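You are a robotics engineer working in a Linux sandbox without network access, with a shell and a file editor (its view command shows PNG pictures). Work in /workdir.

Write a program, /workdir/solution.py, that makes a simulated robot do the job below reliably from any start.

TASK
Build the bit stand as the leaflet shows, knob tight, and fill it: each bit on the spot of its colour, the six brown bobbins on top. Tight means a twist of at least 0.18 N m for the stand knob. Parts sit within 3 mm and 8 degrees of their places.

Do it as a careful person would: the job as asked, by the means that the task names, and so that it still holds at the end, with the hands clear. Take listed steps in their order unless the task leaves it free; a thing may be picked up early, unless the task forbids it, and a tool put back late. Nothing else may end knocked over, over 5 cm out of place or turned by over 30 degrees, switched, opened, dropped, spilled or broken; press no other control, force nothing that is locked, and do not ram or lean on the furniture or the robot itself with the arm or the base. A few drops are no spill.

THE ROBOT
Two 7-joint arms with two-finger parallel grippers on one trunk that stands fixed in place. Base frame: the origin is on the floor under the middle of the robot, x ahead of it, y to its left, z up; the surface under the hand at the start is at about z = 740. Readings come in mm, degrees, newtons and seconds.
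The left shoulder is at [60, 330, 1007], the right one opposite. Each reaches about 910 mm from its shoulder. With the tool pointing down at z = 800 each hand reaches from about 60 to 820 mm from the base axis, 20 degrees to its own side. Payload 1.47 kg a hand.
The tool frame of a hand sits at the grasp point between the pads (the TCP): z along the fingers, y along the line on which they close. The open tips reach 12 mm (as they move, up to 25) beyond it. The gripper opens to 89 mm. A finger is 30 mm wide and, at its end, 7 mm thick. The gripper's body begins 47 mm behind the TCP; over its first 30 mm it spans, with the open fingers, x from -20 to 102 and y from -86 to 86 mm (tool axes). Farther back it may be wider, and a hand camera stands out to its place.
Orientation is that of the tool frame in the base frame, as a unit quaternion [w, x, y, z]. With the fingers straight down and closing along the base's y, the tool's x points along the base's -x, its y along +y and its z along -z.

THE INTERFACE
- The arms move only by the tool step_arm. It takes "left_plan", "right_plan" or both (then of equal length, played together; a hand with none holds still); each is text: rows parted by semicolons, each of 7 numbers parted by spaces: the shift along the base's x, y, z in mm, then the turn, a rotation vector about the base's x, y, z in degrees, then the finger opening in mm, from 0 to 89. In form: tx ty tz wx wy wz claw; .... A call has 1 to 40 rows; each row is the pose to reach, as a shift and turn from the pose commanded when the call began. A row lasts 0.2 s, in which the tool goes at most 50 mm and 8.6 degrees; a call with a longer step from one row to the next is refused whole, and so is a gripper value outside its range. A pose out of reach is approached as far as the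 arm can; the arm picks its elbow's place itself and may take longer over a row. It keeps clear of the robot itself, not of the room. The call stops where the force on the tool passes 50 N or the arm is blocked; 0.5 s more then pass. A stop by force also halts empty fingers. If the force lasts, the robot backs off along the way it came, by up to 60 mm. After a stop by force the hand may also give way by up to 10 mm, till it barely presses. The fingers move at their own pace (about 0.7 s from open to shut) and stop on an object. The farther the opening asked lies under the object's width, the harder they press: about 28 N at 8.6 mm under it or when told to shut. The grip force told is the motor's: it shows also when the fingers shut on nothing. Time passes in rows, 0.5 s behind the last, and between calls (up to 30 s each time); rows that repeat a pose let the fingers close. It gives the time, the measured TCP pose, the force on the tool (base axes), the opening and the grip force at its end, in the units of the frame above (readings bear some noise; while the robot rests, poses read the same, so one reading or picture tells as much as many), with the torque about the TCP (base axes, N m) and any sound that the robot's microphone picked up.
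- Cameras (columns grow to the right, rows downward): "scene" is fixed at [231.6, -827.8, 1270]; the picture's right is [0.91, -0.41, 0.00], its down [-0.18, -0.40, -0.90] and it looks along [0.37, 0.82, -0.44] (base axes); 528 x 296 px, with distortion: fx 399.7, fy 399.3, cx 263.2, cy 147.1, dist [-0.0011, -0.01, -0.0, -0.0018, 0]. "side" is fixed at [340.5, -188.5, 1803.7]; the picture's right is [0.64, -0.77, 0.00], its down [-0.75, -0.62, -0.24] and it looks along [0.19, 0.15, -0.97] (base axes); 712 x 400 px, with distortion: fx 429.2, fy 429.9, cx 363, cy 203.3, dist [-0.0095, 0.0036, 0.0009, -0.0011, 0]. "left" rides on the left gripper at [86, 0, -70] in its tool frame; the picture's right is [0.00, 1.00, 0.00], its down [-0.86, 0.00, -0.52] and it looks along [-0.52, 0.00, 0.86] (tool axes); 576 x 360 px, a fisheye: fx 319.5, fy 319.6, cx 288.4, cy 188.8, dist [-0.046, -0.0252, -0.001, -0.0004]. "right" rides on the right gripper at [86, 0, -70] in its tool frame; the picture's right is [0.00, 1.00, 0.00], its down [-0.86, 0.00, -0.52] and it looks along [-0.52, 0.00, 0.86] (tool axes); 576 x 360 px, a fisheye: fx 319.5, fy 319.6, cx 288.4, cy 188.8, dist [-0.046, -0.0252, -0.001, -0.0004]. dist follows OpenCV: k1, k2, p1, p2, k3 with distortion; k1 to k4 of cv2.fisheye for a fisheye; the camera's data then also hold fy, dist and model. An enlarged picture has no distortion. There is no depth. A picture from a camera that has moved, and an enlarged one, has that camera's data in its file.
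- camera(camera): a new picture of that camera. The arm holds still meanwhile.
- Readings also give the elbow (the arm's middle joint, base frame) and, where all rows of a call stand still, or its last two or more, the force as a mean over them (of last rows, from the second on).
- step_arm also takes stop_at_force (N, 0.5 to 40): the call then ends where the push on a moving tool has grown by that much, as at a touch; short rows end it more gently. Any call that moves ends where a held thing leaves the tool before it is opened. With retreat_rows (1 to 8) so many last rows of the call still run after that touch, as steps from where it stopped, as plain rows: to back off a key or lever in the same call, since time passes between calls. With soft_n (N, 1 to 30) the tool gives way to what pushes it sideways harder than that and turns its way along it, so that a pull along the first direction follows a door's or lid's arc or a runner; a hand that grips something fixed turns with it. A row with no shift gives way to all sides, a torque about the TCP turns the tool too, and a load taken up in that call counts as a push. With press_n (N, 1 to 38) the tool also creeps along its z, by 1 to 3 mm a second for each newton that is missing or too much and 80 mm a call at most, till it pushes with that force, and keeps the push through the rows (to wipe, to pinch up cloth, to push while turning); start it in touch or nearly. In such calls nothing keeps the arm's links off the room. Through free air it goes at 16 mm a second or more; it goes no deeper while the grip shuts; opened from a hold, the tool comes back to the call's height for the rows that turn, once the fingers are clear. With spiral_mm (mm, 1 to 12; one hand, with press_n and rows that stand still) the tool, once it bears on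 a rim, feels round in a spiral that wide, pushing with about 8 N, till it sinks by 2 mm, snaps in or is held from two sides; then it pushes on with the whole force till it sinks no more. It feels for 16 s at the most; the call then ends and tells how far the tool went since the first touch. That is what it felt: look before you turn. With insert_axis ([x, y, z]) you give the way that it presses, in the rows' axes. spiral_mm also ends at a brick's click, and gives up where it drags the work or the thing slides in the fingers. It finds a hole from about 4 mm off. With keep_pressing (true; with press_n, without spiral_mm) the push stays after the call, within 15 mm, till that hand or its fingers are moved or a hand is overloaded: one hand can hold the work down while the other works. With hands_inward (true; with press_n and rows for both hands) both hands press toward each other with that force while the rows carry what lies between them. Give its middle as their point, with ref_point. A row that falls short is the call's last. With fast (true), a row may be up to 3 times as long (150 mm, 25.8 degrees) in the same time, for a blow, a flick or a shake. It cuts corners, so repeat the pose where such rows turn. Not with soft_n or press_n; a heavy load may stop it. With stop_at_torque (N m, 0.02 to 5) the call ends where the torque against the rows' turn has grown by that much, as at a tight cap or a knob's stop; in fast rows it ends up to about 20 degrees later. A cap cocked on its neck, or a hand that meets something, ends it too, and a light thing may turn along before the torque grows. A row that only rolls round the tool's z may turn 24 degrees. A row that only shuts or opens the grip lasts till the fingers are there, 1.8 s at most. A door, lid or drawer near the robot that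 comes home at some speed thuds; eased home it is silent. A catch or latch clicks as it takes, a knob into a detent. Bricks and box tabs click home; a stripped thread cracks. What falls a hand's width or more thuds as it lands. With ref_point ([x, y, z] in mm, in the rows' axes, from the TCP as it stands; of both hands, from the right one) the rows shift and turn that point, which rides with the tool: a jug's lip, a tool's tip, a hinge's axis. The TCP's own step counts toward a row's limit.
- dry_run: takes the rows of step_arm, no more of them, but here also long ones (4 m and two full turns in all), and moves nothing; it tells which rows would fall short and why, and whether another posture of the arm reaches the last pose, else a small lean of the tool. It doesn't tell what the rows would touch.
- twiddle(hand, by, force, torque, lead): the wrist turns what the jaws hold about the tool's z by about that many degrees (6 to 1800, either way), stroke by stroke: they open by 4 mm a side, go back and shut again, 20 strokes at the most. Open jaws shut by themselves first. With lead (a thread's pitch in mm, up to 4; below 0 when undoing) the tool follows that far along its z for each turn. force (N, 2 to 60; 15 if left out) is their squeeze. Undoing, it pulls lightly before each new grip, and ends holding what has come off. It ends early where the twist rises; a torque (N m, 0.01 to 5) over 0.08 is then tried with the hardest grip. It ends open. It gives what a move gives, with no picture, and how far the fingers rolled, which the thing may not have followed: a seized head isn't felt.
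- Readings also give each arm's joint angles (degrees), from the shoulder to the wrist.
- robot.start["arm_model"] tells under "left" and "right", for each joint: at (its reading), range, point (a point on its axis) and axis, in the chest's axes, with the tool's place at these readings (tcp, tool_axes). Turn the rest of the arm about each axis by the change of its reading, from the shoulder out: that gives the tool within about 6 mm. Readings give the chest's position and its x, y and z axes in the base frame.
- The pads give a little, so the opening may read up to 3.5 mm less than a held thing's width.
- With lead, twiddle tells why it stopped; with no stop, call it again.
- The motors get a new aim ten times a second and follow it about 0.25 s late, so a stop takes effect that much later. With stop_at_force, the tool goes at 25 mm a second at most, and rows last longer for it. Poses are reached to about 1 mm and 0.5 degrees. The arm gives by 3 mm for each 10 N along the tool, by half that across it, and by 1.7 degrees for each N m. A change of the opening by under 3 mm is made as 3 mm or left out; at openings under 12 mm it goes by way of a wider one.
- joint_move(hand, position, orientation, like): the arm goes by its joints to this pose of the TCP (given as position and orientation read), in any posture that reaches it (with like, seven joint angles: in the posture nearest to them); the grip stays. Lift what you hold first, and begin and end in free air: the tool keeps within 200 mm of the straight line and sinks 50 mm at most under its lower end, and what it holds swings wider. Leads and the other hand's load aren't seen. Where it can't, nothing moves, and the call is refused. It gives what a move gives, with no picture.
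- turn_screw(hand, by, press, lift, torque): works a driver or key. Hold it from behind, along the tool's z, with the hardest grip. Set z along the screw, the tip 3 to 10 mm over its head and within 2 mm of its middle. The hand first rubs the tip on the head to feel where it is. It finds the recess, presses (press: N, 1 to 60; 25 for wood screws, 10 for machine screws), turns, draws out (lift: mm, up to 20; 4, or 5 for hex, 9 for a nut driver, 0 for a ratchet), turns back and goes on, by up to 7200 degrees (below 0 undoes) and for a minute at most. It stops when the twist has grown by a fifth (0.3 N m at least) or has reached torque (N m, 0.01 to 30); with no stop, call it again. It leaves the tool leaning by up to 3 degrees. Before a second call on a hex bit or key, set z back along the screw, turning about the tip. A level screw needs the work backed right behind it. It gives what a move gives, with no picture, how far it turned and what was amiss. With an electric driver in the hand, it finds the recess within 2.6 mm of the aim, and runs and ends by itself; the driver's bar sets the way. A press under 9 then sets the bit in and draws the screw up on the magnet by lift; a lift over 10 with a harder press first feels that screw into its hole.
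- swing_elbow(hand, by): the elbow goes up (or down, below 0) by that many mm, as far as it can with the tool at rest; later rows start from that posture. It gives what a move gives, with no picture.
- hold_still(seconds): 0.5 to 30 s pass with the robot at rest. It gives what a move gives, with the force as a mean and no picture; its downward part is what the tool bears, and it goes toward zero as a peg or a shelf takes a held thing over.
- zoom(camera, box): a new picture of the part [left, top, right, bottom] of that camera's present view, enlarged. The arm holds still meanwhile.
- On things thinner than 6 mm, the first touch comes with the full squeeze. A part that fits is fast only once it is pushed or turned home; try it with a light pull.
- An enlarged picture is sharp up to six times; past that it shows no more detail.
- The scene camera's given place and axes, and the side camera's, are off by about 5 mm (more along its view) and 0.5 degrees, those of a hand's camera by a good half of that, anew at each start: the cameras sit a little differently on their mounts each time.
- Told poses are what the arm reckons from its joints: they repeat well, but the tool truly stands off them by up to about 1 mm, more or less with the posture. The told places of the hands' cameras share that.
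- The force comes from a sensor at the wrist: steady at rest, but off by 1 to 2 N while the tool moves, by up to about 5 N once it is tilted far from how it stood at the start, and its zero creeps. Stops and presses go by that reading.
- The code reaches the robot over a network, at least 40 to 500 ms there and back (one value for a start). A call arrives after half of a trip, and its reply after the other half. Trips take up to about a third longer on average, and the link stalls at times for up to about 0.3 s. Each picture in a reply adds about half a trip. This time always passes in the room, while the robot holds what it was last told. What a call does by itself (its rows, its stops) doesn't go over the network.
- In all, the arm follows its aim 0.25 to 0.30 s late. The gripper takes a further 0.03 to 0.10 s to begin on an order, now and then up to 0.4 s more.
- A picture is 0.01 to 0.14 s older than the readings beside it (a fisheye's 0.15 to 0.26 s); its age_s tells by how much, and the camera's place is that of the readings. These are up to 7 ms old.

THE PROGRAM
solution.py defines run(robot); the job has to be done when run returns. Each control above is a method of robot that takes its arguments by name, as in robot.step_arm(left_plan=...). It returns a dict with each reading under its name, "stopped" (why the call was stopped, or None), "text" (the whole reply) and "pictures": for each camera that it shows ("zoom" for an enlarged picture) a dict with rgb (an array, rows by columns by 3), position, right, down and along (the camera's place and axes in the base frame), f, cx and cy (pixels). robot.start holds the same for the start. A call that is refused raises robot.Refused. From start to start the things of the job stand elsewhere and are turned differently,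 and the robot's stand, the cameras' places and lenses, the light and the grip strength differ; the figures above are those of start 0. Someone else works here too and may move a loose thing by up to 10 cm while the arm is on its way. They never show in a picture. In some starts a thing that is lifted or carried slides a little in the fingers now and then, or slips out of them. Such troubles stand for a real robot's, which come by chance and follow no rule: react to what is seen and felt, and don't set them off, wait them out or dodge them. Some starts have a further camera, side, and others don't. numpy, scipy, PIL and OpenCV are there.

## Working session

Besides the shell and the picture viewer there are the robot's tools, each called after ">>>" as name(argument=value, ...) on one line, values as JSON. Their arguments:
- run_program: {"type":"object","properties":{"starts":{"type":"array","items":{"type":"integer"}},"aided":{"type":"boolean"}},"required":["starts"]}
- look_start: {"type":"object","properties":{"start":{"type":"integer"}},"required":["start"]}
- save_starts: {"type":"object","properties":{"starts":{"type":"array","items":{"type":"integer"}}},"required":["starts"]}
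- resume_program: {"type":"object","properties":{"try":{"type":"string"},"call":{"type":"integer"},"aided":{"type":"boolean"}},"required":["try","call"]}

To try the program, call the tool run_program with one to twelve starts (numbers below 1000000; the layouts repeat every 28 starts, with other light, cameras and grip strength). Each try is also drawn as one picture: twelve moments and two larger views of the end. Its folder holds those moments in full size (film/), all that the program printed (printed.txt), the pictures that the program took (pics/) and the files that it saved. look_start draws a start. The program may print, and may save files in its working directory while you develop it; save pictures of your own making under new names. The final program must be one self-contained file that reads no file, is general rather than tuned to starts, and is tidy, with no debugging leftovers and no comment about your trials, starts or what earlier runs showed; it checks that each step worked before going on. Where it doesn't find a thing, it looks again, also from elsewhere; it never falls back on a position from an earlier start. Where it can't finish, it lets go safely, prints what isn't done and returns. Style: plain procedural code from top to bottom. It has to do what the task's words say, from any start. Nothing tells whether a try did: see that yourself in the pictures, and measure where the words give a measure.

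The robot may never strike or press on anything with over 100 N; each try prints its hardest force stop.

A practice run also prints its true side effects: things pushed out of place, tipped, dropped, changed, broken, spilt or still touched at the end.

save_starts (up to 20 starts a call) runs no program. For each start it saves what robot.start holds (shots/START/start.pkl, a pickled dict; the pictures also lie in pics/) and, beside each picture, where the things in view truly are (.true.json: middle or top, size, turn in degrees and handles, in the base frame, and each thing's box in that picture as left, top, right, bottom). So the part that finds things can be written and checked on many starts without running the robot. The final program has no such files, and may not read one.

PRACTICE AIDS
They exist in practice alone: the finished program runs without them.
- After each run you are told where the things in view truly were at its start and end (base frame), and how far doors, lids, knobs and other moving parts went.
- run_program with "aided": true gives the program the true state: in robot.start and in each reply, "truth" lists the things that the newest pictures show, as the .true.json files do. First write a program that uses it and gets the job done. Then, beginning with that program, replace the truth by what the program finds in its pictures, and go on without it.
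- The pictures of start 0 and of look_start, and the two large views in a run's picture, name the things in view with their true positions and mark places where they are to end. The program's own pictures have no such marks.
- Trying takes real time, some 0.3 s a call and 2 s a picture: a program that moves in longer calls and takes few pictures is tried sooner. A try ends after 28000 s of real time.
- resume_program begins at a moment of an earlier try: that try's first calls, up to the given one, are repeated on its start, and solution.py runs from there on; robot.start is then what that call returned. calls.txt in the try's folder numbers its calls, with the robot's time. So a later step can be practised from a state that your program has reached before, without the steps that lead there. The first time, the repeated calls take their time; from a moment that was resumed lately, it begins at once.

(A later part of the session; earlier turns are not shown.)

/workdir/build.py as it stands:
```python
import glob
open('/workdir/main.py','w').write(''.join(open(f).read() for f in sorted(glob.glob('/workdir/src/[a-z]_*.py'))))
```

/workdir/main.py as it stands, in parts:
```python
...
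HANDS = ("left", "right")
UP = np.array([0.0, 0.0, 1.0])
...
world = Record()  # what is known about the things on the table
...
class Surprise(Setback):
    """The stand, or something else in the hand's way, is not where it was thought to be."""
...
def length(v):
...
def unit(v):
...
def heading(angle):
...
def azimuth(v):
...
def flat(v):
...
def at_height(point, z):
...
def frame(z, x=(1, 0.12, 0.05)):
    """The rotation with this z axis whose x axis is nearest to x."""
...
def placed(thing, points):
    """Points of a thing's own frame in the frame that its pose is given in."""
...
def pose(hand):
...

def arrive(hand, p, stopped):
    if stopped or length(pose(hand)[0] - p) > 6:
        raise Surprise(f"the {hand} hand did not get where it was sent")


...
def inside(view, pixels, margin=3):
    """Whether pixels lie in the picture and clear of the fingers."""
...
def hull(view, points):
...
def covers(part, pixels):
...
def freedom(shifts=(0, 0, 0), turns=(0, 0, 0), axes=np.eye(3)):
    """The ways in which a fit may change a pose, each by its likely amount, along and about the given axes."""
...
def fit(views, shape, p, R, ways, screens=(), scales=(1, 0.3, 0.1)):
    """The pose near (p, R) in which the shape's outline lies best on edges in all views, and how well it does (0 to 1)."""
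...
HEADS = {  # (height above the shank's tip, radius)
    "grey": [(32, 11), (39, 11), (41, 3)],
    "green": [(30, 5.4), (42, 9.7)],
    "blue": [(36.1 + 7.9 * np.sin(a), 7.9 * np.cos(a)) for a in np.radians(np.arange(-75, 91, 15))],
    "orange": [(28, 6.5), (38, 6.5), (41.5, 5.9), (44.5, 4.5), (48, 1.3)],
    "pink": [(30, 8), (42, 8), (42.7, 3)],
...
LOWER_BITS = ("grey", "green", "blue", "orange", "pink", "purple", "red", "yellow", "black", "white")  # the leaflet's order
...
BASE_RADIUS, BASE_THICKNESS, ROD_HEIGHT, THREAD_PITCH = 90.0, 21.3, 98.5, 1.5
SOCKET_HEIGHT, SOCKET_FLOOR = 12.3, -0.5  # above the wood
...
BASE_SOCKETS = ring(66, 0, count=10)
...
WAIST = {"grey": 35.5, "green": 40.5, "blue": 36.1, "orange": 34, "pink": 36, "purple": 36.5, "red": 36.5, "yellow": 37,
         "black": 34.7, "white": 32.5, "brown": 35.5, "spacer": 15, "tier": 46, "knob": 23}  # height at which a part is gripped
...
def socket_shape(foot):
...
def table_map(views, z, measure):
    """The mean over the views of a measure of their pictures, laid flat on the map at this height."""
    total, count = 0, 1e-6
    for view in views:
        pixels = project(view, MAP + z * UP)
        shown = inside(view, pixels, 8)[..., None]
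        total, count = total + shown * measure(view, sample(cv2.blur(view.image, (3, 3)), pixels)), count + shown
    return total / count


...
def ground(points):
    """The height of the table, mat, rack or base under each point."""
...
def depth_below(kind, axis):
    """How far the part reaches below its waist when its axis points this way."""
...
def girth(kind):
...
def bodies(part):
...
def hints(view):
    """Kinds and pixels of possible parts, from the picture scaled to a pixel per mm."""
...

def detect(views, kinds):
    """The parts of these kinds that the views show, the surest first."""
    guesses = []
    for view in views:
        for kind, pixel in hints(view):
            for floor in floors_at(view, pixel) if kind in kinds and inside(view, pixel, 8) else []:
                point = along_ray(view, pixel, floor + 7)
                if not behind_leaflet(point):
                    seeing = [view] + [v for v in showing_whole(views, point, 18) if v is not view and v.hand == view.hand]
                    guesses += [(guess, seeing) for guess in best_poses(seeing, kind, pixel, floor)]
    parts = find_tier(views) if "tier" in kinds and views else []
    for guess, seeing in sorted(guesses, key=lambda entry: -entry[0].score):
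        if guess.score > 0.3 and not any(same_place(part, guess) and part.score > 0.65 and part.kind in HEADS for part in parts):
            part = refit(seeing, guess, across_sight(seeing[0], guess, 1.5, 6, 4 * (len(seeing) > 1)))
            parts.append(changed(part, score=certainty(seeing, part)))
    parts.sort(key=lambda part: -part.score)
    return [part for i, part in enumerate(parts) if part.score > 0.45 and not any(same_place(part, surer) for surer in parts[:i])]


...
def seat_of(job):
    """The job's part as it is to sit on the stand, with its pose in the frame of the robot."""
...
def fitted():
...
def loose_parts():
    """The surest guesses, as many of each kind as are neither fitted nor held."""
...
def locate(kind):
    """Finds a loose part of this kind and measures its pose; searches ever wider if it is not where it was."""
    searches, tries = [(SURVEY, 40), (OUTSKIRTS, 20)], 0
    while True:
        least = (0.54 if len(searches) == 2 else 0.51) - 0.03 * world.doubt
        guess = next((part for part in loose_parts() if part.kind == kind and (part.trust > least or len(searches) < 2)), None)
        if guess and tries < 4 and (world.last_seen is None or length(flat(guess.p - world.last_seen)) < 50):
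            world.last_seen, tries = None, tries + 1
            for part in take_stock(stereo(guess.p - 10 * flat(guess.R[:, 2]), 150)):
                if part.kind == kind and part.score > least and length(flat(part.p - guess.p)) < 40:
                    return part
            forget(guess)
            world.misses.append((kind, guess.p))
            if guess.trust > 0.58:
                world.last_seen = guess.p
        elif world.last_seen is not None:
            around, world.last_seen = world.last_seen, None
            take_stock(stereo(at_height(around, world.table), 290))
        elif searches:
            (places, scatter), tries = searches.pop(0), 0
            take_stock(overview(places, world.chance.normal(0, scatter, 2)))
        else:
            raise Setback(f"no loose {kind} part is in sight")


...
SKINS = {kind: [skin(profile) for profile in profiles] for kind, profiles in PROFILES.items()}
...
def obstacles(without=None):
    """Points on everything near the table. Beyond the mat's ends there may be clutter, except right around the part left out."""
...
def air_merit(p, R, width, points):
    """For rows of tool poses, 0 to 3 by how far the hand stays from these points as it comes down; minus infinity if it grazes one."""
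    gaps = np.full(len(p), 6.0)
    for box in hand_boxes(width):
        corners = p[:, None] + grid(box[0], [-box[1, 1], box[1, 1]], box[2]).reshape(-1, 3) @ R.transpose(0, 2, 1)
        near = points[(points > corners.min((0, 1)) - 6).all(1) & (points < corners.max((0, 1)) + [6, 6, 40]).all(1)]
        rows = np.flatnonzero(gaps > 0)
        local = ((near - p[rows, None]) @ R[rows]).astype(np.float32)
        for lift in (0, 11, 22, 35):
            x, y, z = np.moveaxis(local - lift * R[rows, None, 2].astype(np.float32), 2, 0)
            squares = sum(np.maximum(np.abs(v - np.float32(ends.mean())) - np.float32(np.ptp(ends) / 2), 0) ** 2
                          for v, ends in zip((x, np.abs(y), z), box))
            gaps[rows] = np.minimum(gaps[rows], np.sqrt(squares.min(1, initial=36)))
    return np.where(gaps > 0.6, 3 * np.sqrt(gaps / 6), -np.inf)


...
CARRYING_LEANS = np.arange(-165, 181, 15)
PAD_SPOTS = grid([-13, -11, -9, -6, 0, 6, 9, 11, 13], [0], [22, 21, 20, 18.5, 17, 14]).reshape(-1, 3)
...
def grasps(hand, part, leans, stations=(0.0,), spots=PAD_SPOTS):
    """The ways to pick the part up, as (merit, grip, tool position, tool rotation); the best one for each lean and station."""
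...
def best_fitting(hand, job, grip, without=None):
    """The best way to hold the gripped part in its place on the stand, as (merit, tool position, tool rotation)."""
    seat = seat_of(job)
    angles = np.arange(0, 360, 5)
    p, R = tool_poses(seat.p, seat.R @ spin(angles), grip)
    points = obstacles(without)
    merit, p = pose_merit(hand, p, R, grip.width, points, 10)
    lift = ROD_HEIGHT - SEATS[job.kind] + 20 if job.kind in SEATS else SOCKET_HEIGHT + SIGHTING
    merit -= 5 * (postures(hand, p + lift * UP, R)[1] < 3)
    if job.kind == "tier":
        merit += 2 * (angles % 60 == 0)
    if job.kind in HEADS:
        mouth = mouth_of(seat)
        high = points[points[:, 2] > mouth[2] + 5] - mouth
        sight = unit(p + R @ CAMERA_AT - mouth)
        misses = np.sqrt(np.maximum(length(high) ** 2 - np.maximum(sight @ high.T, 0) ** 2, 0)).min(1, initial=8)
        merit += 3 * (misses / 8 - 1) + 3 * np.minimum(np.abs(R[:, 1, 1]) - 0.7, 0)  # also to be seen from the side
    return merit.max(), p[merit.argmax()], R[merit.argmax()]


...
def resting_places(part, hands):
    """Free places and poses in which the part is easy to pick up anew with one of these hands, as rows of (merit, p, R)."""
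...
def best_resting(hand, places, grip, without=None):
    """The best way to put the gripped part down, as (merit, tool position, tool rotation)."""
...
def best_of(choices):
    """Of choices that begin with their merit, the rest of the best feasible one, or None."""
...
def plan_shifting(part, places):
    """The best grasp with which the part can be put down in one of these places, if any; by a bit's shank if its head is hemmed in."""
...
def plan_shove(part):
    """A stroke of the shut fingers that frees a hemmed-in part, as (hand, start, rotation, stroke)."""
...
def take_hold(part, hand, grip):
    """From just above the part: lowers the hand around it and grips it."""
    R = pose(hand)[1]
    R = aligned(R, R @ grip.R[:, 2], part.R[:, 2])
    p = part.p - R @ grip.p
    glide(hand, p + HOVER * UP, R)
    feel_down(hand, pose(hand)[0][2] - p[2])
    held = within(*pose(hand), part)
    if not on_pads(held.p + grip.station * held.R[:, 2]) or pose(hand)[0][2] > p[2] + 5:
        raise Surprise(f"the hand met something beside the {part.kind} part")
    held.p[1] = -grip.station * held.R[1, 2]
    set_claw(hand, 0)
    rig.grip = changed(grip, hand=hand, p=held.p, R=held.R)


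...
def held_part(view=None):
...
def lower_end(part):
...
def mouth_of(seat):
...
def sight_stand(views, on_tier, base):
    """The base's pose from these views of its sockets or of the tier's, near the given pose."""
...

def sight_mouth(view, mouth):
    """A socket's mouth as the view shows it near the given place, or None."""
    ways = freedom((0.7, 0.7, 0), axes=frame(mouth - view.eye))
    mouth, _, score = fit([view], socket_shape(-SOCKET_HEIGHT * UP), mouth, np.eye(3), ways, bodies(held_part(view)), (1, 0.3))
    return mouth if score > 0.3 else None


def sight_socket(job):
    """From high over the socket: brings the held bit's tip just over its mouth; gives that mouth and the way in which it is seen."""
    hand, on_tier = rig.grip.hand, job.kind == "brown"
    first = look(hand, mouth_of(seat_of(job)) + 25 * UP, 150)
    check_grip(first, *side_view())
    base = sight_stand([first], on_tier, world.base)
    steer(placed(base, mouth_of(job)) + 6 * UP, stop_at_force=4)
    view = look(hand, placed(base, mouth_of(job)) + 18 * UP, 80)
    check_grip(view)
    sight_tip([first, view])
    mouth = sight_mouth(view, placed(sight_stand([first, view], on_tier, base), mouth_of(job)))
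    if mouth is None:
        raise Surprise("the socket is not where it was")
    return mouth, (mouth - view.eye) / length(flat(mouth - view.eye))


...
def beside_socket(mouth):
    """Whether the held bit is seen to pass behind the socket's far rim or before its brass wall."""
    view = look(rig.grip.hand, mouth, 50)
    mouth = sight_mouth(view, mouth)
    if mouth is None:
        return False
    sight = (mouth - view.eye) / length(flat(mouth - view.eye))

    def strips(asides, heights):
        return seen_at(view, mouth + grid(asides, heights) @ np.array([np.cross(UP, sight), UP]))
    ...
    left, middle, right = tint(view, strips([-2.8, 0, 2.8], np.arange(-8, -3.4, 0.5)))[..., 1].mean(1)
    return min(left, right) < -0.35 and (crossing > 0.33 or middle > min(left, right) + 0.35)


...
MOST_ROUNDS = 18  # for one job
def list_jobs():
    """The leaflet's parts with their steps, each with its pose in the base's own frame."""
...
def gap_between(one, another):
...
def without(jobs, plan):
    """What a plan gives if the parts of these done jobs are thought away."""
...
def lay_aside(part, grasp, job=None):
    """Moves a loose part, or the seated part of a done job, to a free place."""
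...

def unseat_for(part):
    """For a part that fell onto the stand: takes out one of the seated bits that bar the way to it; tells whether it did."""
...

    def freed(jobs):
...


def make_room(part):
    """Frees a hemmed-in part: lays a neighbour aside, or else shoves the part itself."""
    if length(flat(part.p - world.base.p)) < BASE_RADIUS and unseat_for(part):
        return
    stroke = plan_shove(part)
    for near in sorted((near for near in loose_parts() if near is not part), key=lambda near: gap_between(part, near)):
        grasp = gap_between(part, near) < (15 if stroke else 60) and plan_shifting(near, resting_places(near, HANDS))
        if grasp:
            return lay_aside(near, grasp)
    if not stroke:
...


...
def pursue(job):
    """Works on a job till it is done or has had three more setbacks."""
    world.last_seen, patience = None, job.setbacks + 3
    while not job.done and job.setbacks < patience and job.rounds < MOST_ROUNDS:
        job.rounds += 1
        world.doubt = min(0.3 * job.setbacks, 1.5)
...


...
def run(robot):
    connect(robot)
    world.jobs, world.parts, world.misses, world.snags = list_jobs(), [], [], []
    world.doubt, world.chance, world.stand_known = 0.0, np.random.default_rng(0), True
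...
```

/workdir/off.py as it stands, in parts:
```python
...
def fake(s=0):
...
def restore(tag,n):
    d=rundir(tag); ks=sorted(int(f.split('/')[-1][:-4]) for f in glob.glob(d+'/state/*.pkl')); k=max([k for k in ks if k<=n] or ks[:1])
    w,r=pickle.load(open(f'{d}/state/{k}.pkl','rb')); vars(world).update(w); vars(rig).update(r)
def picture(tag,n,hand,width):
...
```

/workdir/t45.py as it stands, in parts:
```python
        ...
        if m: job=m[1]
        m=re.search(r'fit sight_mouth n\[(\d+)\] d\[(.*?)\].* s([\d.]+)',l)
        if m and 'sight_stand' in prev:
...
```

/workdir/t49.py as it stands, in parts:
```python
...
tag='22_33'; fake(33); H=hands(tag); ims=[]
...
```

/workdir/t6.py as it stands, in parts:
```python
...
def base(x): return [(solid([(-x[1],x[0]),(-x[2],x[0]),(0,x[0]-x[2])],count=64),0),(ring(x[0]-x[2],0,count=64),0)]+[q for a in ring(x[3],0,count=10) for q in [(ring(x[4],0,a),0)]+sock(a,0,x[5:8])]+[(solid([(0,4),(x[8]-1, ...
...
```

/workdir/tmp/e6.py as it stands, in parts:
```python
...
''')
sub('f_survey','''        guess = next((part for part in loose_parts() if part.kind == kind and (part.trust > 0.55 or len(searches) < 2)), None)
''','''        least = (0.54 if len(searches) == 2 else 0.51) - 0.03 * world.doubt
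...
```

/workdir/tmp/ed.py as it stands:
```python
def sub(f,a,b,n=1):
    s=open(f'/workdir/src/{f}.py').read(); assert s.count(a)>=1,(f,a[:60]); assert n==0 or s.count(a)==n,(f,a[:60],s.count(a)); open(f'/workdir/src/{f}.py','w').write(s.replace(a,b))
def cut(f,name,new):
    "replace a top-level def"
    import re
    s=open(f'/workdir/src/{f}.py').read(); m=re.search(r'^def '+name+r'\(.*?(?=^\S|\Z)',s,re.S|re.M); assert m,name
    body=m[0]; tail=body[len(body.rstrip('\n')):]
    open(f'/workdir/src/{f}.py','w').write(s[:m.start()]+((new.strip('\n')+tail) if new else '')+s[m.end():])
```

```bash
cd /workdir/tmp; cat > e61.py <<'E'
from ed import *
# hidden sockets
sub('g_plan',"        merit += 3 * (misses / 8 - 1) + 3 * np.minimum(np.abs(R[:, 1, 1]) - 0.7, 0)  # also to be seen from the side",
"""        merit += 3 * (misses / 8 - 1) - 6 * (misses < 4)  # the socket is to be in sight,
        merit += 3 * np.minimum(np.abs(R[:, 1, 1]) - 0.7, 0)  # and the bit from the side as well""")
cut('h_act','sight_mouth','''
def sight_mouth(view, mouth):
    """A socket's mouth as the view shows it near the given place, or None if it is hidden."""
    ways = freedom((0.7, 0.7, 0), axes=frame(mouth - view.eye))
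    screens = bodies(held_part(view)) + [body for part in fitted() for body in bodies(part)
                                         if part.kind in HEADS and length(flat(part.p - view.eye)) < length(flat(mouth - view.eye))]
    mouth, _, score = fit([view], socket_shape(-SOCKET_HEIGHT * UP), mouth, np.eye(3), ways, screens, (1, 0.3))
    return mouth if score > 0.45 else None
''')
sub('h_act','''    mouth = sight_mouth(view, placed(sight_stand([first, view], on_tier, base), mouth_of(job)))
    if mouth is None:
        raise Surprise("the socket is not where it was")
''','''    expected = placed(sight_stand([first, view], on_tier, base), mouth_of(job))
    mouth = sight_mouth(view, expected)
    mouth = expected if mouth is None else mouth
''')
sub('h_act','crossing > 0.33','crossing > 0.45')
# bumps
sub('b_arm','''def arrive(hand, p, stopped):
    if stopped or length(pose(hand)[0] - p) > 6:
        raise Surprise(f"the {hand} hand did not get where it was sent")
''','''def bump(hand):
    """Notes the pose in which the hand met something, so that it comes from another side next time."""
    world.bumps.append(pose(hand))
    raise Surprise(f"the {hand} hand met something on its way")


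def arrive(hand, p, stopped):
    if stopped:
        bump(hand)
    if length(pose(hand)[0] - p) > 6:
        raise Surprise(f"the {hand} hand did not get where it was sent")
''')
sub('h_act','''        raise Surprise(f"the hand met something beside the {part.kind} part")''','''        bump(hand)''')
sub('g_plan','''    return np.where(gaps > 0.6, 3 * np.sqrt(gaps / 6), -np.inf)''','''    repeats = sum((length(flat(p - there)) < 40) * np.maximum(R[:, :, 2] @ tool[:, 2] - 0.8, 0) for there, tool in world.bumps)
    return np.where(gaps > 0.6, 3 * np.sqrt(gaps / 6) - 20 * repeats, -np.inf)''')
sub('i_job',"world.jobs, world.parts, world.misses, world.snags = list_jobs(), [], [], []","world.jobs, world.parts, world.misses, world.snags, world.bumps = list_jobs(), [], [], [], []")
# a confirmed part outranks guesses
sub('f_survey','''length(flat(part.p - guess.p)) < 40:
                    return part''','''length(flat(part.p - guess.p)) < 40:
                    world.parts.sort(key=lambda known: known is not part)
                    return part''')
# explained hints
sub('e_scene','''    for view in views:
        for kind, pixel in hints(view):
            for floor in floors_at(view, pixel) if kind in kinds and inside(view, pixel, 8) else []:
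''','''    for view in views:
        for kind, pixel in hints(view):
            if kind not in kinds or not inside(view, pixel, 8) or explained(view, kind, pixel):
                continue
            for floor in floors_at(view, pixel):
''')
sub('e_scene','''def detect(views, kinds):''','''def explained(view, kind, pixel):
    """Whether this pixel shows a part of this kind that is fitted already."""
    return any(covers(hull(view, bodies(part)[-1]), pixel[None])[0] for part in fitted() if part.kind == kind)


def detect(views, kinds):''')
E
python e61.py; cd ..; sed -i 's/vars(world).update(w); vars(rig).update(r)/world.bumps=[]; vars(world).update(w); vars(rig).update(r)/' off.py; python build.py; python t49.py | grep -v hints
cat > t50.py <<'E'
"Monte Carlo of a bit dropped on the base"
from off import *
import sys
def sim(part):
    acts=[]; t=time.time(); world.doubt=0; world.snags=[]
    def lay(bit,grasp,job=None): job.done=False; acts.append(job.kind)
    def shove(part,hand,p,R,stroke,*a):
        acts.append('shove%.0f'%length(stroke)); move=stroke-7*unit(stroke); tip=lower_end(part)
        hit=p+R@(23*UP); s=(hit-part.p)@part.R[:,2] if abs(unit(stroke)@part.R[:,2])<.8 else 0
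        if s<-11: part.R=frame(at_height(unit(flat(part.p-(part.p+s*part.R[:,2]+move))),part.R[2,2]))
        else: part.p=part.p+move
        part.p=at_height(part.p,ground(part.p)+depth_below(part.kind,part.R[:,2]))
    M.lay_aside=lay; M.shove=shove; fails=0
    for i in range(10):
        g=plan_shifting(part,resting_places(part,HANDS))
        if g: return f'{acts} GRASP st {g[1].station} {time.time()-t:.0f}s'
        try: make_room(part)
        except Setback:
            fails+=1; world.doubt+=.5
            if fails==2: break
    return f'{acts} STUCK'
rng=np.random.default_rng(int(sys.argv[1])); tag=sys.argv[2]
fake(int(tag.split('_')[1])); restore(tag,800); world.parts=[]
for i in range(20):
    kind=rng.choice(LOWER_BITS[3:]); js=world.jobs; idx=next(k for k,j in enumerate(js) if j.kind==kind)
    for k,j in enumerate(js): j.done=k<idx
    world.parts=[]; O=obstacles(); floor=world.base.p[2]
    for _ in range(9000):
        r=rng.uniform(10,80); a=heading(rng.uniform(0,360))
        a=unit(a+UP*(girth(kind)/2-1.45)/WAIST[kind]*(girth(kind)>17))
        part=Record(kind=kind,p=at_height(world.base.p+r*heading(azimuth(seat_of(js[idx]).p-world.base.p)+rng.normal(0,50)),floor+depth_below(kind,a)),R=frame(a),trust=.9,score=.9)
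        own=placed(part,np.vstack(SKINS[kind])); near=O[(length(O-part.p)<70)&(O[:,2]>floor+.5)]
        axisgap=min(length(flat(own[:,None]-placed(world.base,BASE_SOCKETS))).min()-4.9,length(flat(own-world.base.p)).min()-4)
        if 0<axisgap<(1.5 if i%2 else 99) and length(own[::2,None]-near).min()>1: break
    world.parts=[part]; print(i,kind,'r%.0f'%r,'tip r%.0f'%length(flat(lower_end(part)-world.base.p)),'az%.0f'%azimuth(part.p-world.base.p),'gap%.0f'%axisgap,sim(part),flush=True)
E
(timeout 550 python t50.py 1 22_38 > tmp/a.txt & timeout 550 python t50.py 2 22_37 > tmp/b.txt; wait); cat tmp/a.txt tmp/b.txt
```

```text
    [ -14.85 -126.11  -13.6 ] [-0.18 -0.93 -0.32] 0.72
    [ 7.56  4.11 48.22] [-0.31 -0.94 -0.13] 0.48
    [10.26  5.84 50.9 ] [-0.13 -0.98  0.16] 0.51
0 red r32 tip r39 az81 gap17 [] GRASP st 0 1s
1 red r55 tip r68 az25 gap1 [] GRASP st 0 1s
2 white r44 tip r11 az-41 gap2 [] GRASP st 0 1s
3 pink r38 tip r73 az167 gap1 [] GRASP st 0 1s
4 red r17 tip r46 az109 gap2 [] GRASP st -19 2s
5 purple r80 tip r63 az138 gap1 [] GRASP st 0 1s
6 purple r28 tip r44 az-174 gap13 [] GRASP st -27 2s
7 orange r41 tip r74 az-120 gap0 [] GRASP st 0 1s
8 purple r31 tip r64 az146 gap13 [] GRASP st 0 1s
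9 orange r12 tip r38 az-96 gap1 [] GRASP st -19 2s
10 white r19 tip r17 az55 gap3 [] STUCK
11 red r37 tip r66 az54 gap1 [] GRASP st 0 1s
12 purple r61 tip r50 az162 gap7 [] GRASP st 0 1s
13 white r12 tip r26 az-23 gap0 [] GRASP st -27 2s
14 red r57 tip r81 az130 gap1 ['purple'] GRASP st 0 5s
15 white r12 tip r35 az-70 gap1 [] GRASP st -27 2s
16 purple r49 tip r27 az-127 gap10 [] GRASP st -19 2s
17 yellow r54 tip r60 az152 gap1 ['purple'] GRASP st 0 6s
18 pink r47 tip r28 az-151 gap7 [] GRASP st -27 2s
19 red r25 tip r60 az118 gap1 [] GRASP st 0 1s
0 black r31 tip r41 az11 gap20 [] GRASP st -27 2s
1 pink r78 tip r54 az-77 gap0 [] STUCK
2 orange r43 tip r18 az-133 gap8 [] GRASP st 0 1s
3 pink r58 tip r26 az-72 gap1 [] GRASP st -27 2s
4 red r46 tip r45 az149 gap9 [] GRASP st 0 1s
5 purple r37 tip r6 az-0 gap1 [] GRASP st 0 1s
6 orange r39 tip r49 az-15 gap14 [] GRASP st -19 2s
7 black r18 tip r52 az-171 gap1 ['red'] GRASP st -19 8s
8 purple r32 tip r61 az-111 gap14 [] GRASP st 0 1s
9 red r53 tip r46 az-163 gap0 ['shove26'] GRASP st 0 6s
10 yellow r38 tip r71 az139 gap12 [] GRASP st 0 1s
11 black r54 tip r70 az146 gap1 [] GRASP st -27 2s
12 yellow r21 tip r24 az101 gap7 [] GRASP st 0 1s
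13 pink r72 tip r56 az-64 gap1 ['orange'] GRASP st 0 5s
14 pink r40 tip r69 az-15 gap10 [] GRASP st 0 1s
15 pink r55 tip r84 az-147 gap1 [] GRASP st -27 2s
16 yellow r21 tip r40 az177 gap6 ['shove26', 'red'] GRASP st 0 17s
17 yellow r74 tip r110 az107 gap0 [] GRASP st 0 1s
18 orange r27 tip r24 az64 gap13 [] GRASP st -27 1s
19 purple r69 tip r55 az-174 gap1 [] GRASP st 0 1s
```

```bash
cd /workdir/tmp; cat > e62.py <<'E'
from ed import *
sub('g_plan','''ROLLS = ''','''SHANK_SPOTS = PAD_SPOTS[(np.abs(PAD_SPOTS).sum(1) < 32) & (PAD_SPOTS[:, 2] < 22)]  # a thin shank slips off the pads' corners
SHANK_STATIONS = (-12, -19, -27)
ROLLS = ''')
cut('g_plan','plan_shifting','''
def carrying_grasps(part, by_shank):
    """The grasps of both hands that will do to move the part, as (merit, hand, grip, tool position, tool rotation), the best first."""
    where = (SHANK_STATIONS, SHANK_SPOTS) if by_shank else ()
    choices = [(merit, hand, *rest) for hand in HANDS for merit, *rest in grasps(hand, part, CARRYING_LEANS, *where)]
    return sorted(choices, key=lambda choice: -choice[0])


def plan_shifting(part, places):
    """The best grasp with which the part can be put down in one of these places, if any; by a bit's shank if its head is hemmed in."""
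    rated = []
    for by_shank in range(1 + (part.kind in HEADS)):
        choices = carrying_grasps(part, by_shank)
        for merit, hand, grip, p, R in choices[:20]:
            ease = best_resting(hand, places, grip, part)[0]
            if ease > -np.inf:
                rated.append((merit + ease, hand, grip, p, R))
            if len(rated) >= 8 and part.kind in HEADS:
                break
        if rated and choices and choices[0][0] > -1:
            break
    return best_of(rated)
''')
cut('i_job','unseat_for','''
def fewest_barring(jobs, plan):
    """As few of these done jobs as must be thought away for a plan to succeed, the first ones by preference."""
    if not jobs or not without(jobs, plan):
        return []
    for job in jobs[::-1]:
        rest = [one for one in jobs if one is not job]
        jobs = rest if rest and without(rest, plan) else jobs
    return jobs


def unseat_for(part, ways):
    """For a part that fell onto the stand: takes out one of the seated bits that bar one of these ways; tells whether it did."""
    seated = [job for job in world.jobs if job.done and job.kind in HEADS and seat_of(job).p[2] > part.p[2] - 10]
    seated = sorted(seated, key=lambda job: gap_between(part, seat_of(job)))[:7]
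    for way in ways:
        for job in fewest_barring(seated, way):
            bit = seat_of(job)
            grasp = without([job], lambda: plan_shifting(bit, resting_places(bit, HANDS)))
            if grasp:
                lay_aside(bit, grasp, job)
                return True
    return False


def on_stand(part):
    return length(flat(part.p - world.base.p)) < BASE_RADIUS
''')
sub('i_job','''    if length(flat(part.p - world.base.p)) < BASE_RADIUS and unseat_for(part):
        return
    stroke = plan_shove(part)
''','''    stroke = plan_shove(part)
    ways = [lambda: carrying_grasps(part, False), lambda: part.kind in HEADS and carrying_grasps(part, True), lambda: plan_shove(part)]
    if on_stand(part) and unseat_for(part, ways[:1] if stroke else ways):
        return
''')
sub('i_job','''    """Works on a job till it is done or has had three more setbacks."""
    world.last_seen, patience = None, job.setbacks + 3
    while not job.done and job.setbacks < patience and job.rounds < MOST_ROUNDS:
''','''    """Works on a job till it is done, or has had three more setbacks while its part is not in the way of the others."""
    world.last_seen, patience = None, job.setbacks + 3
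    while not job.done and job.rounds < MOST_ROUNDS:
        if job.setbacks >= patience and not any(part.kind == job.kind and on_stand(part) for part in loose_parts()):
            return
''')
E
python e62.py; cd ..; python build.py; sed -i 's/(1.5 if i%2 else 99)/(1.5 if i%4 else 99)/; s/range(20)/range(26)/' t50.py
cat > t51.py <<'E'
exec(open('t50.py').read().split('rng=')[0])
for n in (556,665):
    fake(28); restore('22_28',n); part=[p for p in loose_parts() if p.kind=='black'][0]; part.p=np.array([623,11,777.4]); part.R=frame([-.83,.56,.02]); print(sim(part))
E
python t51.py; (timeout 500 python t50.py 1 22_38 > tmp/a.txt & timeout 500 python t50.py 2 22_37 > tmp/b.txt; wait); cat tmp/a.txt tmp/b.txt | grep -v "\[\] GRASP"
```

```text
['yellow'] GRASP st -19 10s
['yellow'] GRASP st -19 10s
2 white r56 tip r59 az9 gap1 ['grey'] GRASP st -27 12s
11 red r48 tip r60 az70 gap0 ['purple', 'pink'] GRASP st 0.0 14s
13 white r12 tip r26 az-23 gap0 [] STUCK
14 red r57 tip r81 az130 gap1 ['purple'] GRASP st 0.0 8s
16 purple r49 tip r27 az-127 gap10 ['blue'] GRASP st -19 7s
17 yellow r54 tip r60 az152 gap1 ['purple'] GRASP st 0.0 9s
20 yellow r35 tip r57 az100 gap7 ['red'] GRASP st 0.0 8s
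0 black r31 tip r41 az11 gap20 ['grey'] GRASP st 0.0 6s
1 pink r78 tip r54 az-77 gap0 [] STUCK
10 orange r57 tip r76 az15 gap1 ['blue', 'green', 'shove32'] GRASP st 0.0 22s
14 black r15 tip r49 az-173 gap1 ['yellow'] GRASP st -27 13s
17 orange r16 tip r20 az-94 gap0 ['shove26'] GRASP st 0.0 4s
18 black r75 tip r47 az127 gap0 [] STUCK
20 white r29 tip r58 az33 gap11 ['green'] GRASP st 0.0 7s
22 black r76 tip r74 az-172 gap1 ['red', 'yellow'] GRASP st 0.0 16s
```

```bash
cd /workdir && cat opt.json && cat trial.py && cat solution.py && python build.py && wc -l main.py src/*
```

```text
{"real":6200,"setbacks":18,"drops":{"28":[8],"29":[9],"30":[7],"31":[9],"32":[17],"33":[15]}}
"dev wrapper around main: logs, keeps annotated pictures and a pickle of state per call"
import sys; sys.path.insert(0,'/workdir')
from dev import *
import dev, main as M, copy
import json
OPT=json.load(open('/workdir/opt.json'))
MAIN=[None]
def nice(x):
    if isinstance(x,M.Record): return '<'+' '.join(f'{k}={nice(v) if k!="R" else nice(v[:,2])}' for k,v in vars(x).items() if k in('kind','p','R','score','lean','station','hand'))+'>'
    if isinstance(x,(list,tuple)): return '['+', '.join(nice(v) for v in x[:8])+']'
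    if isinstance(x,float): return '%.2f'%x
    if isinstance(x,np.ndarray) and x.shape==(3,3): return 'z'+str(x[:,2])
    return str(x)
def hook(robot):
    depth=[0]; pend=[]
    def flush():
        while pend:
            v,name=pend.pop(0); keep(name,v.dbg); del v.dbg
    look0=M.look
    def look(hand,target,span,**k):
        v=look0(hand,target,span,**k); v.n=robot.n; v.box=[rgb_of(v)]; v.name=f'{robot.n:04d}_{sys._getframe(1).f_code.co_name}'; save(v); return v
    def save(v):
        os.makedirs('dbg',exist_ok=True); cv2.imwrite(f'dbg/{v.name}.jpg',v.box[0],[cv2.IMWRITE_JPEG_QUALITY,85])
    M.look=look
    fit0=M.fit
    def fit(views,shape,p,R,ways,screens=(),scales=(1,.3,.1)):
        r=fit0(views,shape,p,R,ways,screens,scales); who=sys._getframe(1).f_code.co_name
        if who=='refit': who=sys._getframe(2).f_code.co_name
        if who not in('detect','find_tier','<genexpr>','seen_in_seat','find_slab','find_leaflet'):
            print(f'      fit {who} n{[v.n for v in views][-3:]} d{r[0]-p} t{M.turn_between(R,r[1])} s{r[2]:.2f}')
            v=views[-1]; v.k=getattr(v,'k',0)+1; draw(v,shape,r[0],r[1],v.box[0],[(0,255,0),(0,0,255),(255,255,0),(255,0,255)][(v.k-1)%4],screens); save(v)
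        return r
    M.fit=fit
    def wrap(name,after=None):
        f=getattr(M,name)
        def g(*a,**k):
            t=time.time(); r=f(*a,**k); 
            if after: after(r,a,time.time()-t)
            return r
        setattr(M,name,g)
    def stock(r,a,t):
        print(f'   stock {t:.1f}s',' '.join(f'{p.kind}{p.score*100:.0f}@{p.p[0]:.0f},{p.p[1]:.0f},{p.p[2]:.0f}/{p.R[2,2]:.1f}' for p in r if p.score>.55))
        for v in a[0]:
            for p in r:
                if p.score>.55: draw(v,M.SHAPES[p.kind],p.p,p.R,v.box[0])
            save(v)
    wrap('take_stock',stock)
    wrap('plan_fitting',lambda r,a,t:print(f'   plan_fitting {t:.1f}s',nice(a[0]),nice(r)))
    wrap('plan_shifting',lambda r,a,t:print(f'   plan_shifting {t:.1f}s',nice(r)))
    wrap('seen_in_seat',lambda r,a,t:print('      seat',a[1].kind,r and (r.p-a[1].p,round(r.score,2))) or r and [ (draw(v,M.SHAPES[r.kind],r.p,r.R,v.box[0]),save(v)) for v in a[0]])
    wrap('check_grip',lambda r,a,t:print('      grip',nice(M.rig.grip)))
    wrap('calibrate_on_base',lambda r,a,t:print('   cal',a[0],M.rig.offset[a[0]],M.rig.wood[a[0]],r))
    f0=M.feel_down
    def feel_down(*a,**k):
        r=f0(*a,**k); L=sys._getframe(1).f_locals
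        if 'mouth' in L: print('      sunk',L['mouth']-M.held_tip())
        return r
    M.feel_down=feel_down
    w0=M.work_on
    def work_on(job):
        print(f'=== {job.name} call {robot.n} t{M.rig.readings["t"]:.0f} real {time.time()-T0:.0f} cpu {time.process_time():.0f}')
        os.makedirs('state',exist_ok=True); pickle.dump((vars(M.world),{k:v for k,v in vars(M.rig).items() if k in('offset','wood','claw','grip','busy')}),open(f'state/{robot.n}.pkl','wb'))
        try: return w0(job)
        except M.Setback: raise
        except Exception: print('BUG',traceback.format_exc()); raise
    M.work_on=work_on
    wrap('beside_socket',lambda r,a,t:print('      beside',r))
    s0=M.sight_tip
    def sight_tip(views):
        b=M.lower_end(M.rig.grip); s0(views); print('      tip',M.lower_end(M.rig.grip)-b)
    M.sight_tip=sight_tip
    r0=M.review
    def review():
        print(f'=== review call {robot.n}'); r0()
    M.review=review
    wrap('unseat_for',lambda r,a,t:print(f'   unseat_for {t:.1f}s',r))
    wrap('plan_shove',lambda r,a,t:print(f'   plan_shove {t:.1f}s',nice(r)))
    drops=OPT.get('drops',{}).get(str(start_no()),[]); i0=M.insert_bit
    def insert_bit(job,R):
        k=sum(j.done for j in M.world.jobs)
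        if k in drops:
            drops.remove(k); hand=M.rig.grip.hand; m=M.mouth_of(M.seat_of(job))
            M.travel(hand,*M.upright_at(m+M.SIGHTING*M.UP+.35*M.flat(M.world.base.p-m),R))
            print('TEST DROP'); M.set_claw(hand,M.rig.grip.width+12); M.set_claw(hand,0)
        return i0(job,R)
    M.insert_bit=insert_bit
    l0=M.let_go; count=[0]
    def let_go():
        count[0]+=1; l0()
        if count[0]>=OPT.get('setbacks',12): raise Cut('too many setbacks')
    M.let_go=let_go
    robot.deadline=T0+OPT.get('real',3000)
def resume(robot,tag,n):
    import off
    now=robot.start; robot.n=n; c0=M.connect
    def connect(r):
        r.start=pickle.load(open(f'/workdir/shots/{tag.split("_")[1]}/start.pkl','rb')); c0(r); M.rig.readings.update(now)
    M.connect=connect; M.get_bearings=lambda: off.restore(tag,n)
def run(robot):
    global T0; T0=time.time()
    robot=begin(robot); hook(robot)
    if OPT.get('resume'): resume(robot,*OPT['resume'])
    try: (MAIN[0] or M.run)(robot)
    except (Exception,Cut): print(traceback.format_exc())
    print(f'END calls {robot.n} real {time.time()-T0:.0f} cpu {time.process_time():.0f}')
import sys; sys.path.insert(0,"/workdir")
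from trial import run
  2133 main.py
   110 src/a_head.py
   209 src/b_arm.py
   180 src/c_eye.py
    85 src/d_models.py
   349 src/e_scene.py
   199 src/f_survey.py
   331 src/g_plan.py
   486 src/h_act.py
   184 src/i_job.py
  4266 total
```

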